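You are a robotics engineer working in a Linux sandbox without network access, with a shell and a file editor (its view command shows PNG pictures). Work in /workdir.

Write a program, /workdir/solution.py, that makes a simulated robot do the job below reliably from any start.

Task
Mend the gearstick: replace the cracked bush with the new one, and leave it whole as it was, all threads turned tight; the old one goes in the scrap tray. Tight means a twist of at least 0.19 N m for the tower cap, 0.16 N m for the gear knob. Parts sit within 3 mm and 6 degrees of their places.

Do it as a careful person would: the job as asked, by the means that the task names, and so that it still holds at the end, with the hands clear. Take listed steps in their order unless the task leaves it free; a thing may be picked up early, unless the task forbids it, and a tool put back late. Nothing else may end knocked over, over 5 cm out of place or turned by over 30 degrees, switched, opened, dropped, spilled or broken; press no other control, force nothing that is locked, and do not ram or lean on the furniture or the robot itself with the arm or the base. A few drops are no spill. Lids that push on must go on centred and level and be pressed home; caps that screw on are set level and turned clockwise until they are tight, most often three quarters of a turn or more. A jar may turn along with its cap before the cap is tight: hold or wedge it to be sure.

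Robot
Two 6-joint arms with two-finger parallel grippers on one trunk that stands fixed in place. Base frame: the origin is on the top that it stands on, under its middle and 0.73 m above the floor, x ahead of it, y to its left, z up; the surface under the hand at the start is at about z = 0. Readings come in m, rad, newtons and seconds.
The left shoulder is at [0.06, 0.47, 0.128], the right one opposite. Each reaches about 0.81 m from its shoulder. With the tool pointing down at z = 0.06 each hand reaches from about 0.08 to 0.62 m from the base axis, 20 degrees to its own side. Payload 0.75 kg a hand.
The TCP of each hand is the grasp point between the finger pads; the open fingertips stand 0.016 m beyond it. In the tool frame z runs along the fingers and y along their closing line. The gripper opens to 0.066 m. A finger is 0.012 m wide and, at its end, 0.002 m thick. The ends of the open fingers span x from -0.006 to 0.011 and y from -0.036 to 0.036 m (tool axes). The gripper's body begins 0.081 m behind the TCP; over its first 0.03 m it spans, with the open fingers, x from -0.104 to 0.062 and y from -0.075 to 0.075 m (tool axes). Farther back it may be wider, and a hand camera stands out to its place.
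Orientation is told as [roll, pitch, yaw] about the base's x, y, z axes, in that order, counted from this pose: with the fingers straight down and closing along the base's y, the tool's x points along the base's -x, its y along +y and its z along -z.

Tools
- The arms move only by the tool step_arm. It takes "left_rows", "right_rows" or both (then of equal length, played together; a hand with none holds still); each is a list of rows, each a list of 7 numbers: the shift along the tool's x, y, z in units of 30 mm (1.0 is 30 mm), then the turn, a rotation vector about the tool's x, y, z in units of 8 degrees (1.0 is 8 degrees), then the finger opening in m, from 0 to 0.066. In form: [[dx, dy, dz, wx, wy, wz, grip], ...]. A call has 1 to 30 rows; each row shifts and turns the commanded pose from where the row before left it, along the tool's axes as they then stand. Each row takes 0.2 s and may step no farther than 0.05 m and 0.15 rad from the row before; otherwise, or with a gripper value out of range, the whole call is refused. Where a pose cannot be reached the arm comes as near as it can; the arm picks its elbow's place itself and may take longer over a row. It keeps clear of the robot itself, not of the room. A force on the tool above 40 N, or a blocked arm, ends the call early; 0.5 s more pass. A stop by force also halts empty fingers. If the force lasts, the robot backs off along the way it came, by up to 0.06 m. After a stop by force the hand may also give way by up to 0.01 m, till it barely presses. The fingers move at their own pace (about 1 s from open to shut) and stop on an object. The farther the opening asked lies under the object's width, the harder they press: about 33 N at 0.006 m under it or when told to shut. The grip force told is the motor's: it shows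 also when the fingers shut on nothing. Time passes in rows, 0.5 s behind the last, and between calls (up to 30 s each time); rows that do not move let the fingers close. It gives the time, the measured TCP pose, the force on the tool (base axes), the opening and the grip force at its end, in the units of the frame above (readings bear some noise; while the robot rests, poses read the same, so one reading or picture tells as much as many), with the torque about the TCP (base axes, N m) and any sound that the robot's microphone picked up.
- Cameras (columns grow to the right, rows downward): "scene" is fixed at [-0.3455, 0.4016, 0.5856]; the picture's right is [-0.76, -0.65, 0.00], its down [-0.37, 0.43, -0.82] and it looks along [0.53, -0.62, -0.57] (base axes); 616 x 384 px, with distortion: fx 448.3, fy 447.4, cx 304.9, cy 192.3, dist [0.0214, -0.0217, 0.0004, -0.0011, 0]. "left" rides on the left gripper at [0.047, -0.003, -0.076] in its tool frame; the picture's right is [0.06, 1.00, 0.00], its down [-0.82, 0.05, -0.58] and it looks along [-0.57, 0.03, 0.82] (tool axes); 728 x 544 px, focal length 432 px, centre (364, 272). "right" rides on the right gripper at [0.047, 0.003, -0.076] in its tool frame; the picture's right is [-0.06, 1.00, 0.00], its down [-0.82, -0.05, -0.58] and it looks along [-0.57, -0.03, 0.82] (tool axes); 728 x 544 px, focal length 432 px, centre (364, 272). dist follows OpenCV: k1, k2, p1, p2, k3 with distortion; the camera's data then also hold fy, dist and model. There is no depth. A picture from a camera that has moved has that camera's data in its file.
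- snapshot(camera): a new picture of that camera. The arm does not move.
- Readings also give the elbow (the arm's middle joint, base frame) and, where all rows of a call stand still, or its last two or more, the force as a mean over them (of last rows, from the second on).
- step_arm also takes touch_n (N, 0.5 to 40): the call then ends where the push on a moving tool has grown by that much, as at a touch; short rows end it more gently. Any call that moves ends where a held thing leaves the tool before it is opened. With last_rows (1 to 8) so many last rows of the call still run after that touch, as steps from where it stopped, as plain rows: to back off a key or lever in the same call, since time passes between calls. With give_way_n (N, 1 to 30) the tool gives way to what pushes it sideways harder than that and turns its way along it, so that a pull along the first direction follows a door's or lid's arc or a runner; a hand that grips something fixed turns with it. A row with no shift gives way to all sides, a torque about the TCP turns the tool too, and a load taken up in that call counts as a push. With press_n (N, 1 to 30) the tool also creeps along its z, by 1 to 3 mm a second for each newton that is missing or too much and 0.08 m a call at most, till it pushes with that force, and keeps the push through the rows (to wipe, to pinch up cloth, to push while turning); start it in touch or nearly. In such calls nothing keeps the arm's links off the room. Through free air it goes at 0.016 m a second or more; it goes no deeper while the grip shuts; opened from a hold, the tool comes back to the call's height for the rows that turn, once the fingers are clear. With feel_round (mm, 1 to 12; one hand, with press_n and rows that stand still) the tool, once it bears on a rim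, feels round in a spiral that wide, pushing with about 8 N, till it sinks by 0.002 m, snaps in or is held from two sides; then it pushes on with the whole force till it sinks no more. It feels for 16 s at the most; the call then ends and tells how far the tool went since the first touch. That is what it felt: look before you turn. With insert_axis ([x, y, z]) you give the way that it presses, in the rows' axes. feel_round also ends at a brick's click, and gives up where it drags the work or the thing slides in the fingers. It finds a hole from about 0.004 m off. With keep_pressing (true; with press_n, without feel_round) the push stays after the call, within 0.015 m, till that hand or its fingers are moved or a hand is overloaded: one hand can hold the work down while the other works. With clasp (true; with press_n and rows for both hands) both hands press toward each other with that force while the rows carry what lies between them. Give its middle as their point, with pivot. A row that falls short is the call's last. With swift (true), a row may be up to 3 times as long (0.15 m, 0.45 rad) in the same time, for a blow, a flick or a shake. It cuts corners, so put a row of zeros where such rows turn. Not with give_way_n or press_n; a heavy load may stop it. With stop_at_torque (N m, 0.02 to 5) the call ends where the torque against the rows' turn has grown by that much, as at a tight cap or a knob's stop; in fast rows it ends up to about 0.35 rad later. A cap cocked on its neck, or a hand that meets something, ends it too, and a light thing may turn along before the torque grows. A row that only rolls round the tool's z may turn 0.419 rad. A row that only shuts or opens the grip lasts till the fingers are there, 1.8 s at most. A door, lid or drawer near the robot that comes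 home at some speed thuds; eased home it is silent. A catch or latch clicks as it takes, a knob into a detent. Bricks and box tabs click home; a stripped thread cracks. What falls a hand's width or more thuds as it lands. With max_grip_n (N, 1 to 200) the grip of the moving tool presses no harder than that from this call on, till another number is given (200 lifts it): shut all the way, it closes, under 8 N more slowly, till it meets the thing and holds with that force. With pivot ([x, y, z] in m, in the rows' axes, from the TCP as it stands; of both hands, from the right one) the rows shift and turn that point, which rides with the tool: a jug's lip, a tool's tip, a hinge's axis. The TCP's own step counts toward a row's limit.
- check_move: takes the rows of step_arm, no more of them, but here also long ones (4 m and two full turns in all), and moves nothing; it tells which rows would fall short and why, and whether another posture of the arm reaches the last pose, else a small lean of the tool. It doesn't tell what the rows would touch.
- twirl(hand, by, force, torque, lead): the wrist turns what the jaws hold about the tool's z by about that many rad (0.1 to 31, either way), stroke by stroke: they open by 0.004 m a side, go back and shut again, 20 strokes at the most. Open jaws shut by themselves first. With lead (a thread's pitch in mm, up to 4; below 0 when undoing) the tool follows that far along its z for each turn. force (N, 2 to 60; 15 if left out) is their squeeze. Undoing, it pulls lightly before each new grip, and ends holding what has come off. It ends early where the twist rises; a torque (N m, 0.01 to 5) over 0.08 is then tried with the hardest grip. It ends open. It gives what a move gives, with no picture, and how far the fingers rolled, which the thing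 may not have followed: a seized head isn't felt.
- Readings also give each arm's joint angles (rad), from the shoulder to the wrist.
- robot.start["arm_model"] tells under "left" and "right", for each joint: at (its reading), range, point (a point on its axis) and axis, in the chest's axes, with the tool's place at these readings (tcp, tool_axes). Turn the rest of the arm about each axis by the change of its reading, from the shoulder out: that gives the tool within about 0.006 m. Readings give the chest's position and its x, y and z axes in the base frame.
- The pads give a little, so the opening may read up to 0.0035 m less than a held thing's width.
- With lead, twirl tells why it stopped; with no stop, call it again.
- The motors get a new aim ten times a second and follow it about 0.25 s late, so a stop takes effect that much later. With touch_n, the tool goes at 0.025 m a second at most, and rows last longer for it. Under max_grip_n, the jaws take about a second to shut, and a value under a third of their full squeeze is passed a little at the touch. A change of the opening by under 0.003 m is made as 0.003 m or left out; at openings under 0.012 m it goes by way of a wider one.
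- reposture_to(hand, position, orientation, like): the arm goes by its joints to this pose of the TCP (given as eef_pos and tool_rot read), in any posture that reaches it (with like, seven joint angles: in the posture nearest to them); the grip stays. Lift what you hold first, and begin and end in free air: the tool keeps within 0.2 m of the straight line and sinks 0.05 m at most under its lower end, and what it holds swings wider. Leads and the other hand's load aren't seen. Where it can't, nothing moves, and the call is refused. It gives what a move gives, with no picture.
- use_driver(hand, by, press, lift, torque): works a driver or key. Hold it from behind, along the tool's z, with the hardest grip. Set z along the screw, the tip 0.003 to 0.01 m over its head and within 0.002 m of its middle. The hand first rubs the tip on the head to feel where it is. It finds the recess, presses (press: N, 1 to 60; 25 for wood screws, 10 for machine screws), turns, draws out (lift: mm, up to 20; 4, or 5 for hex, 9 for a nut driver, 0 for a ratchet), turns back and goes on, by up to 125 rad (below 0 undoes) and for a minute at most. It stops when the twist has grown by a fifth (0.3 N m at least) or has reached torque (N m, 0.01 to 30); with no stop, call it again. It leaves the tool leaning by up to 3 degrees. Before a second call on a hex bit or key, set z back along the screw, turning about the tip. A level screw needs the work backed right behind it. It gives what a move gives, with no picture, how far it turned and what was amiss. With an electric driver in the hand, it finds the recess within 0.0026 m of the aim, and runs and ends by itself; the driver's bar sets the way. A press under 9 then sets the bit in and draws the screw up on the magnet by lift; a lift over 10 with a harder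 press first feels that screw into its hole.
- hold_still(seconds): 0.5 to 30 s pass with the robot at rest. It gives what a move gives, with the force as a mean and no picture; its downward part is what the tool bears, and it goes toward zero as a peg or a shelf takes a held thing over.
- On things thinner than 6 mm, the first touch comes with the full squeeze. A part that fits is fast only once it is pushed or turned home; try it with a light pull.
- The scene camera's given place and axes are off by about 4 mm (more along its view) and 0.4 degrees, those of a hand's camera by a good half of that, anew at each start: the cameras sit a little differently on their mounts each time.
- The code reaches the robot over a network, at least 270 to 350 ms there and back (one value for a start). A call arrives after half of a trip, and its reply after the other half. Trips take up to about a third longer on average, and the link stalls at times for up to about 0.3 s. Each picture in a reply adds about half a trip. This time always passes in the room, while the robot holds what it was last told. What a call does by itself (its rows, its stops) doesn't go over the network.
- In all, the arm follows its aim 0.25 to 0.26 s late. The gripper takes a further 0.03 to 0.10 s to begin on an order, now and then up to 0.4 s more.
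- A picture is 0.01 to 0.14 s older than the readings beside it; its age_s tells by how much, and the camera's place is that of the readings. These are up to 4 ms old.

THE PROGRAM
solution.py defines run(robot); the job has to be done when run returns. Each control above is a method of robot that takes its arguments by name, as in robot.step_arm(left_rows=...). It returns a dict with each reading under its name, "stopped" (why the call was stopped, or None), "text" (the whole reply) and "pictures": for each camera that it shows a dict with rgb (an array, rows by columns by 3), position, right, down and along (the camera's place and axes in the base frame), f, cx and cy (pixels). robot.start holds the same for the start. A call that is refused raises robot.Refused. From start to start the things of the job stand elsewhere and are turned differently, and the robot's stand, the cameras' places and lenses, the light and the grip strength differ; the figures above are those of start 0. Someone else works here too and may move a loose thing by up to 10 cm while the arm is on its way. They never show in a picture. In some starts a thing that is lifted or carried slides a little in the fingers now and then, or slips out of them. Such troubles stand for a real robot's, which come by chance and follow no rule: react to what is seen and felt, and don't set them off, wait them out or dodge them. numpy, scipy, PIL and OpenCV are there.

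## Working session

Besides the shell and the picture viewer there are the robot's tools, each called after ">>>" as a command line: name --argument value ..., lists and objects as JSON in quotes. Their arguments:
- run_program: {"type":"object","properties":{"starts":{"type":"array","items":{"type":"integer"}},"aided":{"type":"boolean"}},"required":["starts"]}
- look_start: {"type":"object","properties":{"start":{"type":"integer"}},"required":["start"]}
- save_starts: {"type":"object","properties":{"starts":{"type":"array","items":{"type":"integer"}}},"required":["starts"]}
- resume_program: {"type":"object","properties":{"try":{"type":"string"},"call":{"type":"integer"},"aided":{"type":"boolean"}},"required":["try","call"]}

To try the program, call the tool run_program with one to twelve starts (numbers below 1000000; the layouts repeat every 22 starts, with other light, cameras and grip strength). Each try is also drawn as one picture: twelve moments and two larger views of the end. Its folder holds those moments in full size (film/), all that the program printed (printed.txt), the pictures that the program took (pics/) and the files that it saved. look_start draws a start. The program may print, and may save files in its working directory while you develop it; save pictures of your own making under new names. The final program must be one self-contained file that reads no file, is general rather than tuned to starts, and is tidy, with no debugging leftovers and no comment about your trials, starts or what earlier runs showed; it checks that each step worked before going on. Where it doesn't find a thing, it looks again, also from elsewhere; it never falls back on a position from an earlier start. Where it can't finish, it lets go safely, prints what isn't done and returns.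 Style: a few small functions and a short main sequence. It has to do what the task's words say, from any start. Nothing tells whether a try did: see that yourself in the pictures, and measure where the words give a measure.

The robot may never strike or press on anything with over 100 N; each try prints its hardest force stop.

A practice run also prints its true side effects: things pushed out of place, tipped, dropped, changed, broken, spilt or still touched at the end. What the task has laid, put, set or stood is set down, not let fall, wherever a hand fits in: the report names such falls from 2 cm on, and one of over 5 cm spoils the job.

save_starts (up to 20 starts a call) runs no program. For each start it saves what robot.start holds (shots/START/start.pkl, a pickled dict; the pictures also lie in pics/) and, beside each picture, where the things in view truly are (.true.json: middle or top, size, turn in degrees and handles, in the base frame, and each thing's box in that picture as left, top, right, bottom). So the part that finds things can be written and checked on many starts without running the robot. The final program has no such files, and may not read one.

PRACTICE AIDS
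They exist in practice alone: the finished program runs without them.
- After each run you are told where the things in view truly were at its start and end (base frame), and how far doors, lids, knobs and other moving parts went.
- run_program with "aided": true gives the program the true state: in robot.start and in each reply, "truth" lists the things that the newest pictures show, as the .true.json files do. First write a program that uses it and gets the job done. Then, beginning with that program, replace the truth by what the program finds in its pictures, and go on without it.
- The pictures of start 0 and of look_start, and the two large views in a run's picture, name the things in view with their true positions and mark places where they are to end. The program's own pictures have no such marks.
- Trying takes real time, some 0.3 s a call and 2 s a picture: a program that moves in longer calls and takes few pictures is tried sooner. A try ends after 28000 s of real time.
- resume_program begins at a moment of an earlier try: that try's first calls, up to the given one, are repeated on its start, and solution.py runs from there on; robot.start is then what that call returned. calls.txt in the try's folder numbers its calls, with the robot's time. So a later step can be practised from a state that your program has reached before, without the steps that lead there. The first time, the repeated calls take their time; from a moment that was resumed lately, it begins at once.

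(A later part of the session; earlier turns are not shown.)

View /workdir/pics/m.png

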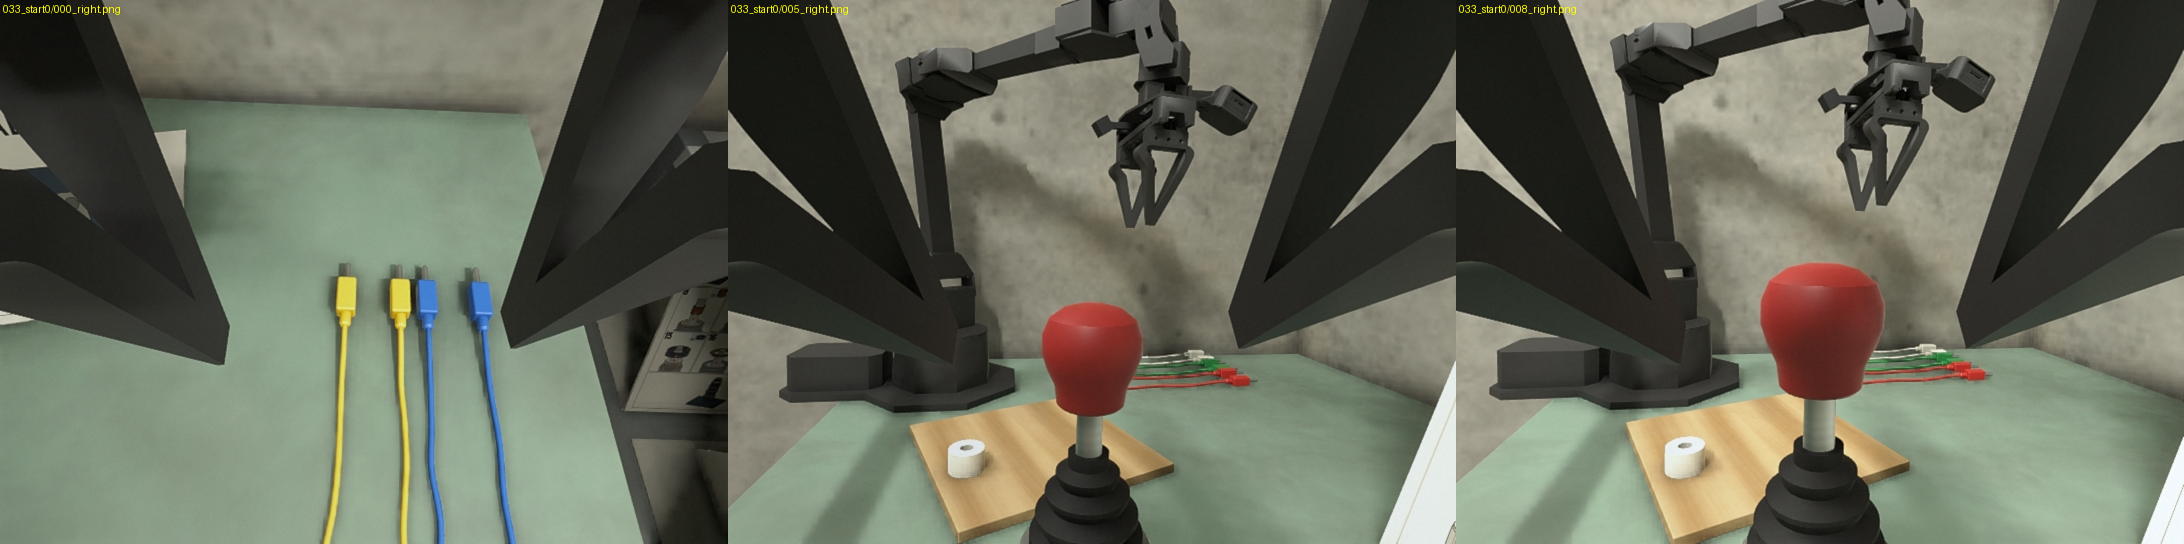

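```bash
cd /workdir; sed -n 1,480p dev/sol.py
```

```text
"""Mend the gearstick: take it apart, scrap the cracked bush, fit the new one and build it up again.

Things are found by their colour and measured by fitting their outlines to the edges in a hand camera's
picture. Such fits also tell each hand how far its own readings are off. Shapes are written in millimetres,
all other lengths in metres.
"""
from collections import namedtuple
from dataclasses import dataclass, replace
from itertools import product

import cv2
import numpy as np
from numpy.linalg import inv, norm
from scipy.spatial.transform import Rotation


class Mishap(Exception):
    """A step did not work out."""


# ---------------------------------------------------------------- geometry

X, Y, Z = np.eye(3)


def turn(vector):
    return Rotation.from_rotvec(vector).as_matrix()


def rotvec(R):
    return Rotation.from_matrix(R).as_rotvec()


def pose(R=np.eye(3), p=(0, 0, 0)):
    T = np.eye(4)
    T[:3, :3], T[:3, 3] = R, p
    return T


def moved(T, shift):
    return pose(T[:3, :3], T[:3, 3] + shift)


def at_height(T, z):
    return moved(T, Z * (z - T[2, 3]))


def apply(T, points):
    return points @ T[:3, :3].T + T[:3, 3]


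def heading(vector):
    return np.arctan2(vector[1], vector[0])


def wrap(angle):
    return (angle + np.pi) % (2 * np.pi) - np.pi


def pointing_down(yaw, lean=0.0):
    """Orientation of a tool that points down and then leans about its closing line."""
    return turn(Z * yaw) @ np.diag([-1.0, 1, -1]) @ turn(Y * lean)


def tilt_of(hold):
    """How far the tool has to lean for a part with this pose in tool axes to be upright."""
    return np.arctan2(hold[0, 2], -hold[2, 2])


# ---------------------------------------------------------------- what the things look like

Shape = namedtuple('Shape', 'solids tops bottoms')      # convex bodies; flat faces seen from above; from below


def lathe(*profile):
    """Points of a round body with these (height, radius) pairs."""
    a = np.linspace(0, 2 * np.pi, 48, endpoint=False)
    return np.vstack([np.c_[r * np.cos(a), r * np.sin(a), np.full_like(a, z)] for z, r in profile]) / 1000


def block(x, y, *heights):
    return np.array(list(product((-x, x), (-y, y), heights))) / 1000


def turned(solids, tops=(), bottoms=()):
    return Shape([lathe(*s) for s in solids], [lathe(t) for t in tops], [lathe(b) for b in bottoms])


def raised(shape, z, floor):
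    """The shape lifted by z, less what is sunk below floor."""
    return Shape(*([np.maximum(body + Z * z, (-1, -1, floor)) for body in group] for group in shape))


# Colours: bounds on log(red / green), log(blue / green) and log(green), each less that of the table's mat.
MAT = (-0.07, -0.08, -1.4), (0.06, 0.08, 1.0)
WOOD = (0.2, -0.6, -1.4), (0.48, -0.08, 1.0)
PALE = (0.06, -0.05, -0.6), (0.21, 0.17, 2.0)
BLACK = (0.06, -0.05, -4.0), (0.25, 0.2, -0.45)
RED = (0.5, -0.3, -4.0), (3.0, 0.3, 1.0)
NAVY = (-0.2, 0.14, -2.0), (0.04, 0.38, 0.6)
BLUE = (-1.5, 0.4, -4.0), (-0.1, 2.0, 1.0)


@dataclass(frozen=True, eq=False)
class Part:
    name: str
    colour: tuple
    shape: Shape            # about its middle, z up
    seat: float             # height of its middle on the gearstick
    width: float
    grip: float             # the TCP is this far above its middle when it is held
    squeeze: float          # N
    pitch: float = 0.0      # of its thread
    thread: float = 0.0     # how far it rises on the thread


BUSH = turned([[(-10, 15.5), (9.5, 15.5)]], [(9.5, 15.5), (9.5, 6.3)], [(-10, 15.5), (-10, 13)])
OLD_BUSH = Part('cracked bush', WOOD, BUSH, 0.064, 0.031, 0.018, 20)
NEW_BUSH = Part('new bush', PALE, BUSH, 0.064, 0.031, 0.016, 20)
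SPRING = Part('spring', BLUE, turned([[(-8, 7.8), (-7, 8.8), (7, 8.8), (8, 7.8)]], [(7, 6)], [(-7, 6)]),
              0.082, 0.018, 0.011, 12)
CAP = Part('tower cap', PALE, turned([[(-22.5, 26.4), (13.6, 26.4), (17, 25.3)], [(17, 12), (22, 12)]],
                                     [(17, 25.3), (22, 12), (22, 6.6)], [(-22.5, 26.4), (-22.5, 22)]),
           0.077, 0.053, 0.010, 25, pitch=0.002, thread=0.007)
GAITER = Part('gaiter', BLACK, turned([[(-19, 22), (-13.5, 22)], [(-13.5, 16), (-6, 20.2), (-2, 12)],
                                       [(-3, 13), (0.5, 17.5), (4, 9)], [(3.5, 9), (7, 12.5), (13, 7.9)],
                                       [(13, 7.9), (18.5, 7.9)]], [], [(-19, 19)]),
              0.113, 0.044, -0.001, 8)
KNOB = Part('gear knob', RED, turned([[(-18.6, 12.9), (-9.5, 12.9)], [(-11.5, 14.1), (-1.5, 18.2), (5.5, 18.9),
                                       (13, 16.5), (16.5, 11.9), (19, 3)]], [], [(-18.6, 12.9), (-18.6, 4)]),
            0.1695, 0.038, 0.007, 25, pitch=0.00125, thread=0.008)
STACK = [NEW_BUSH, SPRING, CAP, GAITER, KNOB]

TOWER_TOP, LEVER_TIP = 0.062, 0.160
LEVER = turned([[(62, 5), (149, 5)], [(149, 3.9), (160, 3.9)]], [(160, 3.2)])
BASE = [turned([[(22, 21.7), (61.5, 21.7)]], [(61.5, 21.7)]), Shape([block(30.7, 43.9, 12, 22.5)], [], []),
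        Shape([block(55, 75, 0, 12.5)], [block(54.6, 74.6, 12.5)], [])]

# A finger's sharp corners, then the rest of it (tool axes, y from its pad), and the body of the gripper.
FINGER = np.array([(-23.86, 6.09, -46), (-1.69, -0.15, 14.46), (7.02, -0.08, 14.54), (8.12, 2.09, 14.21),
                   (15.76, 18.21, -23.33), (25, 60, -40), (-35, 60, -50), (-35, 8, -62)]) / 1000
GRIPPER = np.array(list(product((-0.104, 0.07), (-0.075, 0.075), (-0.07, -0.16))))


def fingers(opening, corners=FINGER):
    return [(corners + Y * opening / 2) * (1, side, 1) for side in (1, -1)]


def below(part):
    """The parts that go on the lever before this one."""
    return STACK[:STACK.index(part)] if part in STACK else []


def lever_above(z):
    return raised(LEVER, 0, z)


def gearstick(parts):
    """Shapes of the gearstick with these parts on it, from the top down."""
    shapes = [raised(part.shape, part.seat, TOWER_TOP) for part in reversed(parts)] + BASE
    first = int(KNOB in parts)
    shapes.insert(first, lever_above(np.vstack(shapes[first].solids)[:, 2].max()))
    return shapes


# ---------------------------------------------------------------- seeing

CELL = 0.004
TABLE = np.mgrid[-0.1:0.46:CELL, -0.48:0.48:CELL].transpose(1, 2, 0)
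FIXED = 1e-5            # the doubt about what a fit is not to change


def tones_of(rgb):
    r, g, b = cv2.split(np.log(cv2.GaussianBlur(rgb.astype(np.float32), (0, 0), 1.2) + 6))
    return np.dstack([r - g, b - g, g])


def mat_tone(rgb):
    tones = tones_of(rgb)
    greenish = (tones[..., :2] < -0.01).all(2) & (tones[..., 2] > 3.8)
    if greenish.mean() < 0.03:
        raise Mishap('the table is not in view')
    return np.median(tones[greenish], 0)


class View:
    """A picture and the place that it was taken from."""

    def __init__(self, picture, camera, mat):
        self.focal, self.centre = picture['f'], np.array([picture['cx'], picture['cy']]) - 0.5
        self.camera, self.tones = camera, tones_of(picture['rgb']) - mat
        self.image = cv2.GaussianBlur(np.sqrt(picture['rgb'].astype(np.float32)), (0, 0), 0.7)
        self.hidden = np.zeros(self.image.shape[:2], np.uint8)

    def project(self, points):
        points = (points - self.camera[:3, 3]) @ self.camera[:3, :3]
        return np.float32(points[..., :2] / np.maximum(points[..., 2:], 0.005) * self.focal + self.centre)

    def point_at(self, pixel, z):
        ray = self.camera[:3, :3] @ np.r_[pixel - self.centre, self.focal]
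        return self.camera[:3, 3] + ray * (z - self.camera[2, 3]) / ray[2]

    def silhouette(self, solids, T, grow=0):
        mask = np.zeros_like(self.hidden)
        for body in solids:
            cv2.fillConvexPoly(mask, np.int32(cv2.convexHull(self.project(apply(T, body))) * 8), 1, shift=3)
        return cv2.dilate(mask, None, iterations=grow)

    def mask(self, colour):
        return cv2.inRange(self.tones, *colour) & 1 - self.hidden

    def from_above(self, colour, z):
        """Which cells of the table show this colour at height z."""
        pixels = self.project(np.dstack([TABLE, np.full(TABLE.shape[:2], z)]))
        return cv2.remap(self.mask(colour), pixels, None, cv2.INTER_NEAREST)

    def is_plain(self, face, T):
        """Whether what is seen of a flat face is evenly bright."""
        seen = cv2.erode(self.silhouette([face], T), None, iterations=2) > self.hidden
        return seen.any() and np.ptp(np.percentile(self.tones[seen, 2], (15, 85))) < 0.4

    def rim(self, body, hidden):
        """Visible points along a convex body's outline, each with its outward normal in the picture."""
        corners = cv2.convexHull(self.project(body), returnPoints=False)[:, 0]
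        hull = body[np.r_[corners, corners[0]]]
        sides = np.diff(self.project(hull), axis=0)
        length = np.r_[0, np.cumsum(norm(sides, axis=1))]
        along = np.arange(1.5, min(length[-1], 5000), 3)
        points = np.stack([np.interp(along, length, c) for c in hull.T], 1)
        normals = sides[np.searchsorted(length, along) - 1] @ [[0, -1], [1, 0]]
        u, v = np.round(self.project(points)).astype(int).T
        seen = (u > 3) & (v > 3) & (u < hidden.shape[1] - 4) & (v < hidden.shape[0] - 4)
        seen[seen] = hidden[v[seen], u[seen]] == 0
        return np.c_[points, normals / norm(normals, axis=1)[:, None]][seen]

    def outline(self, shapes, T):
        """Visible edge points and normals of shapes of which each hides the later ones."""
        edges, hidden, eye = [], self.hidden, apply(inv(T), self.camera[:3, 3])
        for solids, tops, bottoms in shapes:
            mask = self.silhouette(solids, T)
            inside = cv2.erode(mask, None, iterations=2)
            faces = [f for f in tops if f[0, 2] < eye[2]] + [f for f in bottoms if f[0, 2] > eye[2]]
            edges += [self.rim(apply(T, body), hidden | inside) for body in solids]
            edges += [self.rim(apply(T, face), hidden | 1 - inside) for face in faces]
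            hidden = hidden | cv2.dilate(mask, None, iterations=2)
        return np.hsplit(np.vstack(edges), [3])

    def nearest_edges(self, pixels, normals, reach):
        """How many pixels along each normal a clear edge lies, and how strong it is."""
        t = np.arange(-reach - 1, reach + 1.1, 0.5)
        lines = pixels[:, None] + t[:, None] * normals[:, None]
        beside = (normals @ [[0, 1], [-1, 0]])[:, None]
        colours = np.mean([cv2.remap(self.image, np.float32(lines + k * beside), None, cv2.INTER_LINEAR,
                                     borderMode=cv2.BORDER_REPLICATE) for k in (-1.5, 0, 1.5)], 0)
        slope, t = norm(colours[:, 2:] - colours[:, :-2], axis=2), t[2:-2]
        a, b, c = slope[:, :-2], slope[:, 1:-1], slope[:, 2:]
        merit = np.minimum(b, 1.5) * (b >= a) * (b >= c) * np.exp(-(t / reach) ** 2)
        best = np.arange(len(b)), merit.argmax(1)
        fraction = (a - c)[best] / np.minimum((a + c - 2 * b)[best], -1e-6) / 4
        return t[best[1]] + np.clip(fraction, -0.25, 0.25), b[best] * (merit[best] > 0)

    def fit_from(self, shapes, guess, doubt, reaches):
        T, stiffness = guess, np.diag(1 / np.square(doubt))
        for reach in reaches:
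            points, normals = self.outline(shapes, T)
            if len(points) < 15:
                return guess, 0.0
            pixels = self.project(points)
            offset, strength = self.nearest_edges(pixels, normals, reach)
            pull = np.stack([((self.project(points + 1e-3 * e) - pixels) * normals).sum(1) for e in (X, Y, Z)], 1)
            J = 1e3 * np.c_[pull, np.cross(points - T[:3, 3], pull)]
            back, x = np.r_[guess[:3, 3] - T[:3, 3], rotvec(guess[:3, :3] @ T[:3, :3].T)], np.zeros(6)
            for scale in np.array([2, 1, 0.6, 0.4, 0.3, 0.25]) * reach:
                weight = np.minimum(strength, 1) / (1 + ((offset - J @ x) / scale) ** 2) ** 2 * 4 / reach ** 2
                x = np.linalg.solve(J.T * weight @ J + stiffness, J.T * weight @ offset + stiffness @ back)
            T = pose(turn(x[3:]) @ T[:3, :3], T[:3, 3] + x[:3])
        return T, np.mean((abs(offset - J @ x) < 1) * np.minimum(strength / 0.5, 1))

    def fit(self, shapes, guesses, doubt, reaches=(16, 12, 9, 6, 4, 3, 2, 2)):
        """The pose that best lays the shapes' outlines on edges, and the share of them that then lies on one.

        doubt tells how far a guess may be off: along x, y and z, then about them.
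        """
        return max((self.fit_from(shapes, guess, doubt, reaches) for guess in guesses), key=lambda f: f[1])

    def fit_part(self, part, guesses, doubt):
        """The pose of a part and how well it matches; no pose unless both its outline and its colour are there."""
        T, score = self.fit([part.shape], guesses, doubt)
        area = self.silhouette(part.shape.solids, T)
        coloured = (area & self.mask(part.colour)).sum() / max(area.sum(), 1)
        return (T, score * coloured) if score > 0.45 and coloured > 0.35 else (None, 0.0)


def around(T, step, axes=(X, Y)):
    """Guesses on a small grid about a pose."""
    return [moved(T, step * np.dot(k, axes)) for k in product((0, -1, 1), repeat=len(axes))]


def find_plate(view):
    """Rough pose of the gearstick's plate, or None."""
    evidence = 1.0 * view.from_above(NAVY, 0.012) - view.from_above(MAT, 0.012) - view.from_above(WOOD, 0.012)
    grid, found = np.mgrid[-30:31, -30:31].transpose(1, 2, 0) * CELL, []
    for yaw in np.radians(np.arange(0, 180, 4)):
        outside = (abs(grid @ turn(Z * yaw)[:2, :2]) - (0.055, 0.075)).max(2)
        kernel = 2.0 * (outside < 0) - (outside < 0.02)
        match = cv2.filter2D(evidence, -1, kernel / abs(kernel).sum(), borderType=cv2.BORDER_CONSTANT)
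        found.append((match.max(), yaw, *TABLE.reshape(-1, 2)[match.argmax()]))
    score, yaw, x, y = max(found)
    return pose(turn(Z * yaw), (x, y, 0)) if score > 0.35 else None


def stances(part, middle):
    """A part standing, upside down and lying in eight directions."""
    lying = [turn(Z * k * np.pi / 4) @ turn(X * np.pi / 2) for k in range(8)]
    return [pose(R, middle) for R in [np.eye(3), turn(X * np.pi)] + lying]


def find_part(view, part, gear):
    """Pose of a part that lies about in full view, or None."""
    view.hidden |= view.silhouette([lathe((20, 27), (100, 27), (160, 6)), *BASE[1].solids], gear)
    margin = cv2.distanceTransform(np.pad(1 - view.hidden, 1), cv2.DIST_L2, 5)
    mask = cv2.morphologyEx(view.mask(part.colour), cv2.MORPH_OPEN, np.ones((3, 3)))
    _, _, stats, centres = cv2.connectedComponentsWithStats(mask)
    found = [(None, 0.36)]
    for area, centre in zip(stats[1:, cv2.CC_STAT_AREA], centres[1:]):
        middle = view.point_at(centre, 0.004 + part.width / 2)
        distance = norm(middle - view.camera[:3, 3])
        radius = part.width / 2 * view.focal / distance
        in_view = margin[int(centre[1]), int(centre[0])] > 0.8 * radius and distance < 0.55
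        on_table = -0.06 < middle[0] < 0.42 and abs(middle[1]) < 0.42 and norm(middle[:2]) > 0.07
        if in_view and on_table and 0.25 < area / (np.pi * radius ** 2) < 2.5:
            found.append(view.fit_part(part, stances(part, middle), (0.01, 0.01, 0.005, 0.2, 0.2, 0.2)))
    return max(found, key=lambda f: f[1])[0]


def room_in(cells):
    """For each of these cells of the table, how far they reach all round it."""
    return cv2.distanceTransform(cv2.medianBlur(cells, 3), cv2.DIST_L2, 5) * CELL


def reddest(view):
    """The middle of the biggest red patch on the right of the table, and the room there."""
    red = cv2.morphologyEx(view.from_above(RED, 0.035), cv2.MORPH_CLOSE, np.ones((11, 11)))
    room = room_in(red) * (TABLE[..., 0] < 0.33) * (TABLE[..., 1] < -0.05)
    return np.r_[TABLE[room > room.max() - 0.003].mean(0), 0], room.max()


def free_spot(view, hand):
    """The roomiest level place for a part within easy reach, or None."""
    room = np.maximum(room_in(view.from_above(MAT, 0)), room_in(view.from_above(WOOD, 0.009)))
    x, y = TABLE[..., 0], TABLE[..., 1] * hand.sign
    lever, trunk, shoulder = (norm(TABLE - p[:2], axis=2) for p in (hand.gear[:, 3], np.zeros(2), hand.pivots[0]))
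    allowed = (0.05 < x) & (x < 0.3) & (y > 0.04) & (lever > 0.12) & (trunk > 0.15) & (shoulder > 0.25)
    merit = allowed * (np.minimum(room, 0.052) - 0.02 * lever)
    return np.r_[TABLE.reshape(-1, 2)[merit.argmax()], 0] if merit.max() > 0.028 else None


# ---------------------------------------------------------------- moving

OPEN = 0.066
CARRY = 0.22            # height of the TCP at which the hand and its load clear the gearstick
STROKE = 2.85           # how far the wrist rolls either way
MAX_LEAN = 0.65         # how far the hand may lean next to the table
ELBOW_ROOM = 0.525      # how far to the left the wall lets an elbow go
LINK, WRIST = 0.303, 0.2    # lengths of upper arm and forearm, and from the wrist to the TCP
STIFFNESS = 1300        # N per metre that the command lies beyond a touch
JOINTS = [0, 1, 3, 4, 5, 6]
DEAD_BAND = np.array([3, 9, 4.5, 1, 0.5, 3]) / 1000     # how far friction makes each joint trail its command


class Hand:
    """One arm. Its poses are corrected by what its camera has seen of the gearstick."""

    def __init__(self, robot, side):
        self.robot, self.side, self.sign = robot, side, 1 if side == 'left' else -1
        model = robot.start['arm_model'][side]
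        self.zeros, self.axes = np.array(model['at'])[JOINTS], np.array(model['axis'])[JOINTS]
        self.pivots = np.array(model['point'])[JOINTS] + robot.start['chest position']
        self.skew, self.sag, self.trail = np.eye(3), 0.0, np.zeros(6)
        self.opening, self.load, self.hold = OPEN, None, None       # the part held, and its pose in tool axes
        self.gear = self.mat = self.spot = self.other = None
        self.read(robot.start)
        picture = robot.start['pictures'][side]
        axes = Rotation.from_matrix(np.transpose([picture[k] for k in ('right', 'down', 'along')])).as_matrix()
        self.mount = inv(self.tool) @ pose(axes, picture['position'])

    def read(self, reply):
        self.angles = np.array(reply[self.side + '_joint angles'])[JOINTS]
        R = Rotation.from_euler('xyz', reply[self.side + '_tool_rot']).as_matrix() @ pointing_down(0)
        self.reading = pose(R, reply[self.side + '_eef_pos'])
        self.width = reply[self.side + '_width']
        self.push, self.twist = reply[self.side + '_ft_force'][2], reply[self.side + '_moment'][2]

    @property
    def tool(self):
        swing = turn(self.axes[0] * self.angles[0])
        return pose(swing @ self.skew @ swing.T @ self.reading[:3, :3], self.reading[:3, 3] + Z * self.sag)

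    def set_gear(self, seen, yaw):
        """Correct the hand's pose so that the gearstick as seen stands level on the table, turned by yaw."""
        fix, swing, tcp = turn(Z * yaw) @ seen[:3, :3].T, turn(self.axes[0] * self.angles[0]), self.tool[:3, 3]
        foot = tcp + fix @ (seen[:3, 3] - tcp)
        self.skew, self.sag = swing.T @ fix @ swing @ self.skew, self.sag - foot[2]
        self.gear = pose(turn(Z * yaw), foot * (1, 1, 0))

    def look(self, in_tool_axes=False):
        picture = self.robot.snapshot(camera=self.side)['pictures'][self.side]
        if self.mat is None:
            self.mat = mat_tone(picture['rgb'])
        tool = pose() if in_tool_axes else self.tool
        view = View(picture, tool @ self.mount, self.mat)
        view.hidden = view.silhouette(fingers(self.width), tool, 3)
        if self.load and not in_tool_axes:
            view.hidden |= view.silhouette(self.load.shape.solids, tool @ self.hold, 6)
        return view

    def jacobian(self):
        T, columns = pose(), []
        for axis, pivot, angle in zip(self.axes, self.pivots, self.angles - self.zeros):
            w = T[:3, :3] @ axis
            columns.append(np.r_[np.cross(w, self.reading[:3, 3] - apply(T, pivot)), w])
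            T = T @ pose(turn(axis * angle), pivot) @ pose(p=-pivot)
        return np.transpose(columns)

    def error(self, target):
        tool = self.tool
        return np.r_[target[:3, 3] - tool[:3, 3], rotvec(target[:3, :3] @ tool[:3, :3].T)]

    def row(self, shift=(0, 0, 0), spin=(0, 0, 0)):
        return [*np.divide(shift, 0.03).tolist(), *(np.degrees(spin) / 8).tolist(), self.opening]

    def play(self, rows, **options):
        for first in range(0, len(rows), 30):
            reply = self.robot.step_arm(**{self.side + '_rows': rows[first:first + 30]}, **options)
            self.read(reply)
            if reply['stopped']:
                raise Mishap(reply['stopped'])
            if self.load and self.width < 0.4 * self.load.width:
                raise Mishap(f'the {self.load.name} is not in the fingers')

    def shift(self, motion):
        """Shift and turn the command by six numbers in base axes."""
        step, spin = self.reading[:3, :3].T @ motion[:3], self.tool[:3, :3].T @ motion[3:]
        n = 1 + int(max(norm(step) / 0.03, norm(spin) / 0.13))
        self.play([self.row(turn(-spin * i / n) @ step / n, spin / n) for i in range(n)] + [self.row()])

    def nudge(self, target):
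        """One move to the target, with an allowance for the joints that have to reverse."""
        J, error, before = self.jacobian(), self.error(target), self.angles
        wanted = np.linalg.solve(J, error)
        trail = np.where(abs(wanted) > 0.002, np.sign(wanted) * DEAD_BAND, self.trail)
        self.shift(error + J @ (trail - self.trail))
        went = self.angles - before
        self.trail = np.where(abs(went) > 0.003, np.sign(went) * DEAD_BAND,
                              np.clip(trail + wanted - went, -DEAD_BAND, DEAD_BAND))

    def go(self, target, tolerance=0.001):
        for _ in range(6):
            self.nudge(target)
            error = self.error(target)
            if norm(error * (1, 1, 0.7, 0.06, 0.06, 0.02)) < 1.2 * tolerance:
                return
        if norm(error[:3]) > tolerance + 0.004:
            raise Mishap(f'the {self.side} hand did not get where it was sent')

    def slide(self, target, step=0.004):
        """Go straight up or down to the target in short steps; False if something holds the hand back."""
        rise, lag = target[2, 3] - self.tool[2, 3], 0.0
        n = 1 + int(abs(rise) / step)
        for _ in range(n):
            z = self.tool[2, 3] + rise / n
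            self.nudge(at_height(target, z))
            lag = max(0.0, lag + np.sign(rise) * (z - self.tool[2, 3]))
            if lag > 0.005 and -np.sign(rise) * self.push > 8:
                self.shift(np.r_[-Z * np.sign(rise) * lag, 0, 0, 0])
                return False
        return True

    def touch_down(self, target):
        """Sink towards the target till the push on the hand rises; returns by how many newtons."""
```

```bash
cd /workdir; sed -n 481,1000p dev/sol.py
```

```text
        pushes = []
        while self.tool[2, 3] > target[2, 3] and len(pushes) < 30:
            self.nudge(at_height(target, self.tool[2, 3] - 0.003))
            pushes.append(self.push)
            if len(pushes) > 2 and self.push > np.median(pushes[:4]) + 5:
                return self.push - np.median(pushes[:4])
        raise Mishap(f'the {self.load.name} found nothing to rest on')

    def ease(self, push):
        """Take this much push off the command."""
        self.shift(np.r_[Z * push / STIFFNESS, 0, 0, 0])

    def roll(self, angle, pitch=0.0):
        """Turn clockwise about the tool's axis, following a thread."""
        n = 1 + int(abs(angle) / 0.41)
        self.play([self.row(Z * pitch * angle / n / (2 * np.pi), Z * angle / n)] * n)

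    def release(self, opening=OPEN):
        self.opening, self.load = min(opening, OPEN), None
        self.play([self.row()])

    def grasp(self, part, place):
        place = inv(self.tool) @ place
        self.opening, self.load = 0.0, part
        self.hold = pose(pointing_down(0, -tilt_of(place)), place[:3, 3] * (1, 0, 1))
        self.play([self.row()], max_grip_n=part.squeeze)
        if self.width > part.width + 0.008:
            self.play([self.row()])

    def bearing(self, point):
        return heading(point - self.pivots[0])

    def over(self, point, z, wrist=0.0, back=0.0):
        """Pointing down at height z, this much short of a point as seen from the shoulder."""
        bearing = self.bearing(point)
        return at_height(pose(pointing_down(bearing + wrist), point - back * turn(Z * bearing) @ X), z)

    def wrist_at(self, T):
        return wrap(heading(T[:3, 1]) - np.pi / 2 - self.bearing(T[:3, 3]))

    def elbow_y(self, T):
        reach = T[:3, 3] - WRIST * T[:3, 2] - self.pivots[1]
        slope = np.arctan2(reach[2], norm(reach[:2])) + np.arccos(min(norm(reach) / (2 * LINK), 1))
        return self.pivots[1, 1] + LINK * np.cos(slope) * np.sin(heading(reach))

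    def aloft(self, T):
        """This pose raised to carrying height, and moved as far as needed to keep the elbow off the wall."""
        T = at_height(T, max(T[2, 3], CARRY))
        while self.elbow_y(T) > ELBOW_ROOM - 0.015:
            T = moved(T, -Y * 0.005)
        return T

    def route(self, target):
        """Poses on the way to the target: up, round without passing the wrist's stop, across."""
        tool = self.tool
        if norm(self.error(target) * (1, 1, 0, 0.1, 0.1, 0.1)) < 0.025:
            return []
        swing = self.wrist_at(target) - self.wrist_at(tool)
        halfway = pose(turn(Z * swing / 2) @ tool[:3, :3], (tool[:3, 3] + target[:3, 3]) / 2)
        far = abs(swing) > 2 or norm(self.error(target)[:2]) > 0.15
        return [self.aloft(T) for T in [tool] * int(tool[2, 3] < CARRY - 0.008) + [halfway] * int(far) + [target]]

    def fly(self, target, tolerance):
        for T in self.route(target):
            self.go(T, 0.008)
        if norm(self.error(target)[:3]) > tolerance or norm(self.error(target)[3:]) > 0.05:
            self.go(target, tolerance)

    def rest(self):
        home = self.over(np.array([0.29, 0.33 * self.sign, 0]), 0.24)
        if norm(self.error(home)[:3]) > 0.04:
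            self.fly(home, 0.02)

    def travel(self, target, tolerance=0.006):
        self.other.rest()
        self.fly(target, tolerance)

    def can_reach(self, target):
        poses = [self.tool] + self.route(target) + [target]
        steps = [inv(a) @ b for a, b in zip(poses, poses[1:])]
        rows = [self.row(T[:3, 3], rotvec(T[:3, :3])) for T in steps]
        return 'short' not in self.robot.check_move(**{self.side + '_rows': rows})['text']

    def choose(self, targets):
        """Of these poses near the table, one in reach that keeps the gripper off the lever and the trunk."""
        def clearance(T):
            plan = cv2.convexHull(np.float32(apply(T, GRIPPER)[:, :2]))
            return min(-cv2.pointPolygonTest(plan, tuple(pole), True) - radius
                       for pole, radius in ((self.gear[:2, 3], 0.005), (np.zeros(2), 0.03)))

        usable = [T for T in targets if abs(self.wrist_at(T)) < STROKE and clearance(T) > 0.003
                  and self.elbow_y(T @ pose(p=-Z * 0.07)) < ELBOW_ROOM]
        for T in sorted(usable, key=lambda T: abs(self.wrist_at(T)) + 99 * T[2, 2] - 300 * min(clearance(T), 0.02)):
            if self.can_reach(T):
                return T
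        raise Mishap(f'the {self.side} hand has no room')


# ---------------------------------------------------------------- finding one's way

LOOKOUTS = [(0.16, 0.24, 0), (0.19, 0.19, -2.4), (0.19, 0.19, 1.6), (0.07, 0.21, 0)]      # x, y and wrist angle


def survey(hand):
    """Views that between them cover the hand's side of the table."""
    for x, y, wrist in LOOKOUTS:
        hand.travel(hand.over(np.array([x, y * hand.sign, 0]), 0.35, wrist * hand.sign), 0.015)
        yield hand.look()


def calibrate_camera(hand):
    """Find where the camera sits from where it sees the fingers."""
    shape = Shape(fingers(OPEN, FINGER[:5]), [], [])
    for _ in survey(hand):
        view = hand.look(in_tool_axes=True)
        view.hidden[:] = 0
        T, score = view.fit([shape], around(pose(), 0.003), (0.002,) * 3 + (0.002,) * 3, (24, 16, 9, 6, 4, 3, 2, 2))
        if score > 0.35:
            hand.mount = inv(T) @ hand.mount
            return
    raise Mishap(f'the {hand.side} camera does not see the fingers')


def find_gearstick(hand, parts):
    for view in survey(hand):
        plate = find_plate(view)
        if plate is not None:
            leaning = [plate @ pose(turn([a, b, 0])) for a, b in product((0, -0.06, 0.06), repeat=2)]
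            T, score = view.fit(gearstick(parts), leaning, (0.02,) * 3 + (0.1,) * 3)
            if score > 0.5:
                return hand.set_gear(T, heading(T[:3, 0]))
    raise Mishap('the gearstick is not to be seen')


def locate(hand, parts, tilt=FIXED, step=0.004):
    """Update the gearstick's place from a new view and return that; None if it is not where it was."""
    view = hand.look()
    T, score = view.fit(gearstick(parts), around(hand.gear, step), (0.005, 0.005, 0.002, tilt, tilt, 0.05))
    if score < 0.45:
        return None
    tool = hand.tool
    hand.set_gear(T, heading(T[:3, 0]))
    view.camera = hand.tool @ inv(tool) @ view.camera
    return view


def inspect(hand, parts, back=0.06, **doubts):
    """A close view of the gearstick, which is searched for if need be."""
    for again in (hand.gear is None, True):
        if again:
            find_gearstick(hand, parts)
        hand.travel(hand.over(hand.gear[:3, 3], CARRY, back=back))
        view = locate(hand, parts, **doubts)
        if view:
            return view
    raise Mishap('the gearstick cannot be made out')


def calibrate(hand):
    """Find the hand's tilt from the upright gearstick, and its yaw from two views some way apart."""
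    hand.release()
    calibrate_camera(hand)
    read, seen = [], []
    for back in (0.16, 0.03):
        inspect(hand, STACK, back, tilt=0.03, step=0.009)
        read.append(hand.tool[:3, 3])
        seen.append(apply(inv(hand.gear), hand.tool[:3, 3]))
    hand.set_gear(hand.gear, heading(read[1] - read[0]) - heading(seen[1] - seen[0]))


def height_on_lever(hand, part, expected):
    """How far above its seat the part is; None if it is not on the lever."""
    view = inspect(hand, below(part) + [part] * expected)
    if part is not KNOB:
        top = part.seat + np.vstack(part.shape.solids)[:, 2].max()
        view.hidden |= view.silhouette(lever_above(top).solids, hand.gear, 2)
    guesses = [moved(hand.gear, Z * (part.seat + rise)) for rise in (0, 0.004, 0.008, 0.014)]
    T, _ = view.fit_part(part, guesses, (0.0003, 0.0003, 0.004, 0.005, 0.005, FIXED))
    if T is None or T[2, 3] < part.seat - 0.004 or part is NEW_BUSH and not view.is_plain(part.shape.tops[0], T):
        return None
    return T[2, 3] - part.seat


def check_hold(hand):
    """Measure how the load sits in the fingers."""
    view, part = hand.look(in_tool_axes=True), hand.load
    if part is GAITER:
        squash = (1, min((hand.width + 0.001) / part.width, 1), 1)
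        part = replace(part, shape=Shape(*([body * squash for body in group] for group in part.shape)))
    tipped = [hand.hold, pose(turn(Y * 0.25)) @ hand.hold, pose(turn(-Y * 0.25)) @ hand.hold]
    guesses = [guess for T in tipped for guess in around(T, 0.004, (X, Z))]
    T, _ = view.fit_part(part, guesses, (0.003, 0.0005, 0.003, 0.01, 0.05, 0.01))
    if T is None:
        raise Mishap(f'the {hand.load.name} cannot be made out in the fingers')
    hand.hold = T


def holds_squarely(hand):
    """Whether the load sits well enough to go on the lever; a threaded one has to run true with the wrist."""
    part, (x, _, z) = hand.load, hand.hold[:3, 3]
    tilt, off = (0.06, 0.002) if part.pitch else (0.15, 0.006)
    return abs(tilt_of(hand.hold)) < tilt and abs(x) < off and abs(z - part.grip) < 0.005


# ---------------------------------------------------------------- parts on the table

YAWS = np.radians(np.arange(0, 360, 15))


def lowest(part, T):
    return apply(T, np.vstack(part.shape.solids))[:, 2].min()


def grasps(part, place):
    """Tool poses that close across the part's axis and lie as nearly along it as the table allows."""
    axis = place[:3, 2]
    tilt = np.arccos(np.clip(axis[2], -1, 1))
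    if part is SPRING and tilt > np.pi / 2:
        axis, tilt = -axis, np.pi - tilt
    lean = min(tilt, MAX_LEAN)
    if tilt < 0.12:
        turns = [pointing_down(yaw, slant) for yaw in YAWS for slant in (0, 0.3, MAX_LEAN)]
    elif tilt > np.pi - 0.12:
        turns = [pointing_down(yaw, lean) for yaw in YAWS]
    else:
        turns = [pointing_down(heading(axis), lean), pointing_down(heading(-axis), -lean)]
    depth = part.grip if tilt < 0.8 else max(0.007, (lowest(part, place) + 0.02 - place[2, 3]) / np.cos(lean))
    return [pose(R, place[:3, 3] - R[:, 2] * depth) for R in turns]


def approach(hand, part, place, distance):
    """A view from this far back along the way to a loose part."""
    hand.travel(hand.choose(grasps(part, place)) @ pose(p=-Z * distance), 0.004)
    return hand.look()


def pick_up(hand, part, middle):
    """Take a part from the table; how it lies is made out from close by."""
    hand.release(part.width + 0.03)
    place = find_part(approach(hand, part, pose(p=middle), 0.07), part, hand.gear)
    if place is not None:
        view = approach(hand, part, place, 0.045)
        place, _ = view.fit_part(part, around(place, 0.004), (0.01, 0.01, 0.005, 0.1, 0.1, 0.1))
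    if place is None:
        raise Mishap(f'the {part.name} is no longer where it was seen')
    target = min(grasps(part, place), key=lambda T: norm(hand.error(T)[3:]))
    if norm(hand.error(target)[3:]) > 0.3:
        raise Mishap(f'the {part.name} lies otherwise than it seemed')
    hand.go(target @ pose(p=-Z * 0.012), 0.002)
    hand.go(target)
    hand.grasp(part, place)
    hand.go(moved(hand.tool, Z * 0.04), 0.006)
    check_hold(hand)


def set_down(hand, spot):
    """Stand the load on the spot, as upright as the hand can lean, and back away."""
    part, lean = hand.load, np.clip(tilt_of(hand.hold), -MAX_LEAN, MAX_LEAN)
    places = [pose(pointing_down(yaw, lean)) for yaw in YAWS]
    target = hand.choose([moved(T, spot - (T @ hand.hold)[:3, 3] * (1, 1, 0) - Z * lowest(part, T @ hand.hold))
                          for T in places])
    hand.travel(moved(target, Z * 0.024), 0.003)
    hand.ease(hand.touch_down(moved(target, -Z * 0.02)))
    hand.release(part.width + 0.018)
    hand.go(hand.tool @ pose(p=-Z * 0.05), 0.008)
    hand.release()


def find_spot(hand):
    for view in survey(hand):
        hand.spot = free_spot(view, hand)
        if hand.spot is not None:
            return
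    raise Mishap('there is no free place on the table')


def search(hands, part):
    """The hand on whose side a loose part lies, and the part's pose."""
    for hand in hands:
        for view in survey(hand):
            place = find_part(view, part, hand.gear)
            if place is not None:
                spot = free_spot(view, hand)
                hand.spot = hand.spot if spot is None else spot
                return hand if place[1, 3] * hand.sign > -0.03 else hand.other, place[:3, 3]
    raise Mishap(f'the {part.name} is not to be seen')


def fetch(hands, part):
    """Pick up a loose part, standing it up first if need be; returns the hand that holds it."""
    for _ in range(4):
        hand, place = search(hands, part)
        pick_up(hand, part, place)
        if holds_squarely(hand):
            return hand
        set_down(hand, hand.spot)
    raise Mishap(f'the {part.name} does not sit squarely in the fingers')


# ---------------------------------------------------------------- parts on the lever

TIGHT = 0.4             # N m beyond the wrist's own friction: about twice what either thread needs


def grip_on_lever(hand, part, rise, wrist):
    """Take hold of a part that is this far above its seat; returns the torque it takes to roll the empty wrist."""
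    foot = hand.gear[:3, 3]
    hand.release(part.width + 0.02)
    hand.roll(hand.wrist_at(hand.tool) - wrist)
    friction = abs(hand.twist)
    target = hand.over(foot, part.seat + rise + part.grip, wrist)
    if hand.tool[2, 3] > target[2, 3] + 0.02:
        hand.go(at_height(target, CARRY), 0.002)
        hand.go(moved(target, Z * 0.012), 0.002)
    hand.go(target)
    hand.grasp(part, moved(hand.gear, Z * (part.seat + rise)))
    return friction


def comes_off(hand):
    return hand.slide(moved(hand.tool, Z * 0.012))


def unscrew(hand, part, rise):
    for _ in range(12):
        grip_on_lever(hand, part, rise, -STROKE)
        hand.roll(-2 * STROKE, part.pitch)
        rise = min(rise + part.pitch * STROKE / np.pi, part.thread)
        if rise > part.thread / 2 and comes_off(hand):
            return
    raise Mishap(f'the {part.name} does not come off its thread')


def lift_off(hand, part):
    """Take the top part off the lever and hold it clear; False if it is not on the lever."""
    rise = height_on_lever(hand, part, True)
    if rise is None:
        return False
    if part.pitch:
        unscrew(hand, part, rise)
    else:
        grip_on_lever(hand, part, rise, 0)
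    if not hand.slide(at_height(hand.tool, CARRY), 0.015):
        raise Mishap(f'the {part.name} sticks on the lever')
    check_hold(hand)
    return True


def lower_onto_lever(hand, part):
    """Bring the load down over the lever till it rests on its seat or its thread."""
    def target(z):
        R = pointing_down(hand.bearing(hand.gear[:3, 3]) + STROKE * bool(part.pitch),
                          0 if part.pitch else tilt_of(hand.hold))
        return pose(R, hand.gear[:3, 3] + Z * z - R @ hand.hold[:3, 3])

    half = -lowest(part, pose())
    hand.travel(target(LEVER_TIP + half + 0.022), 0.003)
    check_hold(hand)
    if not holds_squarely(hand):
        raise Mishap(f'the {part.name} has slid in the fingers')
    if not locate(hand, below(part), step=0.002):
        raise Mishap('the gearstick is no longer where it was')
    hand.go(target(LEVER_TIP + half + 0.01))
    start = part.seat + part.thread
    if part is not KNOB:
        passed = hand.slide(target(LEVER_TIP - half - 0.003), 0.005) and hand.slide(target(start + 0.016), 0.015)
        if not passed:
            raise Mishap(f'the {part.name} does not go over the lever')
    push = hand.touch_down(target(start - 0.014))
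    hand.ease(push - 5 * bool(part.pitch))


def start_thread(hand, part):
    """Turn the load onto its thread; it is kept in the hand till a pull shows that it has caught."""
    for _ in range(3):
        hand.roll(2 * STROKE, part.pitch)
        if not comes_off(hand):
            return
        hand.roll(-2 * STROKE)
        hand.ease(hand.touch_down(moved(hand.tool, -Z * 0.03)) - 5)
    raise Mishap(f'the {part.name} does not catch its thread')


def tighten(hand, part, rise):
    frictions = []
    for _ in range(12):
        frictions.append(grip_on_lever(hand, part, rise, STROKE))
        hand.play([hand.row()], max_grip_n=200)
        twist = 0.0
        while hand.angles[5] > 0.3 - STROKE:
            hand.roll(0.4 if twist < 0.12 else 0.1, part.pitch)
            twist = hand.twist - np.median(frictions)
            if twist > TIGHT:
                return
        rise = max(rise - part.pitch * STROKE / np.pi, 0)
    raise Mishap(f'the {part.name} does not come tight')


def back_off(hand):
    hand.release(hand.width + 0.02)
    hand.go(hand.aloft(hand.tool), 0.006)
    hand.release()


# ---------------------------------------------------------------- the job

def take_off(hands, part):
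    hand = hands[0]
    find_spot(hand)
    if lift_off(hand, part):
        set_down(hand, hand.spot)


def put_on(hands, part):
    hand = hands[0]
    rise = height_on_lever(hand, part, False)
    if rise is None:
        hand, rise = fetch(hands, part), part.thread - part.pitch
        lower_onto_lever(hand, part)
        if part.pitch:
            start_thread(hand, part)
    if part.pitch:
        tighten(hand, part, rise)
    back_off(hand)
    rise = height_on_lever(hands[0], part, True)
    if rise is None or rise > 0.002:
        take_off(hands, part)
        raise Mishap(f'the {part.name} is not on its seat')


def centre_on_tray(hand, spot):
    """Go over the scrap tray from a place near it; returns a place well inside it, or None."""
    for _ in range(4):
        hand.travel(hand.over(spot, 0.26, back=0.012))
        before, (spot, room) = spot, reddest(hand.look())
        if room < 0.008:
            break
        if room > 0.035 and norm(spot - before) < 0.012:
            return spot
    return None


def find_tray(hand):
    for view in survey(hand):
        spot, room = reddest(view)
        spot = centre_on_tray(hand, spot) if room > 0.008 else None
        if spot is not None:
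            return spot
    raise Mishap('the scrap tray is not to be seen')


def scrap(hands, part):
    hand = hands[1]
    find_spot(hand)
    spot = find_tray(hand)
    if not lift_off(hand, part):
        hand = fetch(hands[::-1], part)
    spot = centre_on_tray(hand, spot)
    spot = find_tray(hand) if spot is None else spot
    set_down(hand, spot)
    hand.travel(hand.over(spot, 0.16, back=0.02))
    view = hand.look()
    place = find_part(view, part, hand.gear)
    if place is None or view.from_above(RED, 0)[norm(TABLE - place[:2, 3], axis=2) < 0.04].mean() < 0.4:
        raise Mishap(f'the {part.name} is not in the tray')


def let_go(hand):
    """Free the hand without dropping what it holds."""
    hand.read(hand.robot.hold_still(seconds=1))
    if hand.load and hand.width > 0.4 * hand.load.width and hand.slide(at_height(hand.tool, CARRY), 0.01):
        set_down(hand, hand.spot)
    else:
        back_off(hand)


def attempt(hands, job, step, *arguments):
    """Do a step, and again after a mishap; True once it has worked."""
    for _ in range(5):
        try:
            for hand in hands:
                if hand.opening < OPEN:
                    let_go(hand)
            step(*arguments)
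            return True
        except (Mishap, hands[0].robot.Refused) as mishap:
            print(f'Trouble ({job}): {mishap}')
    return False


def run(robot):
    hands = left, right = Hand(robot, 'left'), Hand(robot, 'right')
    left.other, right.other = right, left
    steps = [(f'calibrate the {hand.side} hand', calibrate, hand) for hand in (right, left)]
    steps += [(f'take off the {part.name}', take_off, hands, part) for part in (KNOB, GAITER, CAP, SPRING)]
    steps += [('scrap the cracked bush', scrap, hands, OLD_BUSH)]
    steps += [(f'put on the {part.name}', put_on, hands, part) for part in STACK]
    while steps and attempt(hands, *steps[0]):
        steps.pop(0)
    for hand in hands:
        attempt(hands, 'clear the hands', hand.rest)
    print('Not done: ' + ', '.join(step[0] for step in steps) if steps else 'The gearstick is mended.')
```

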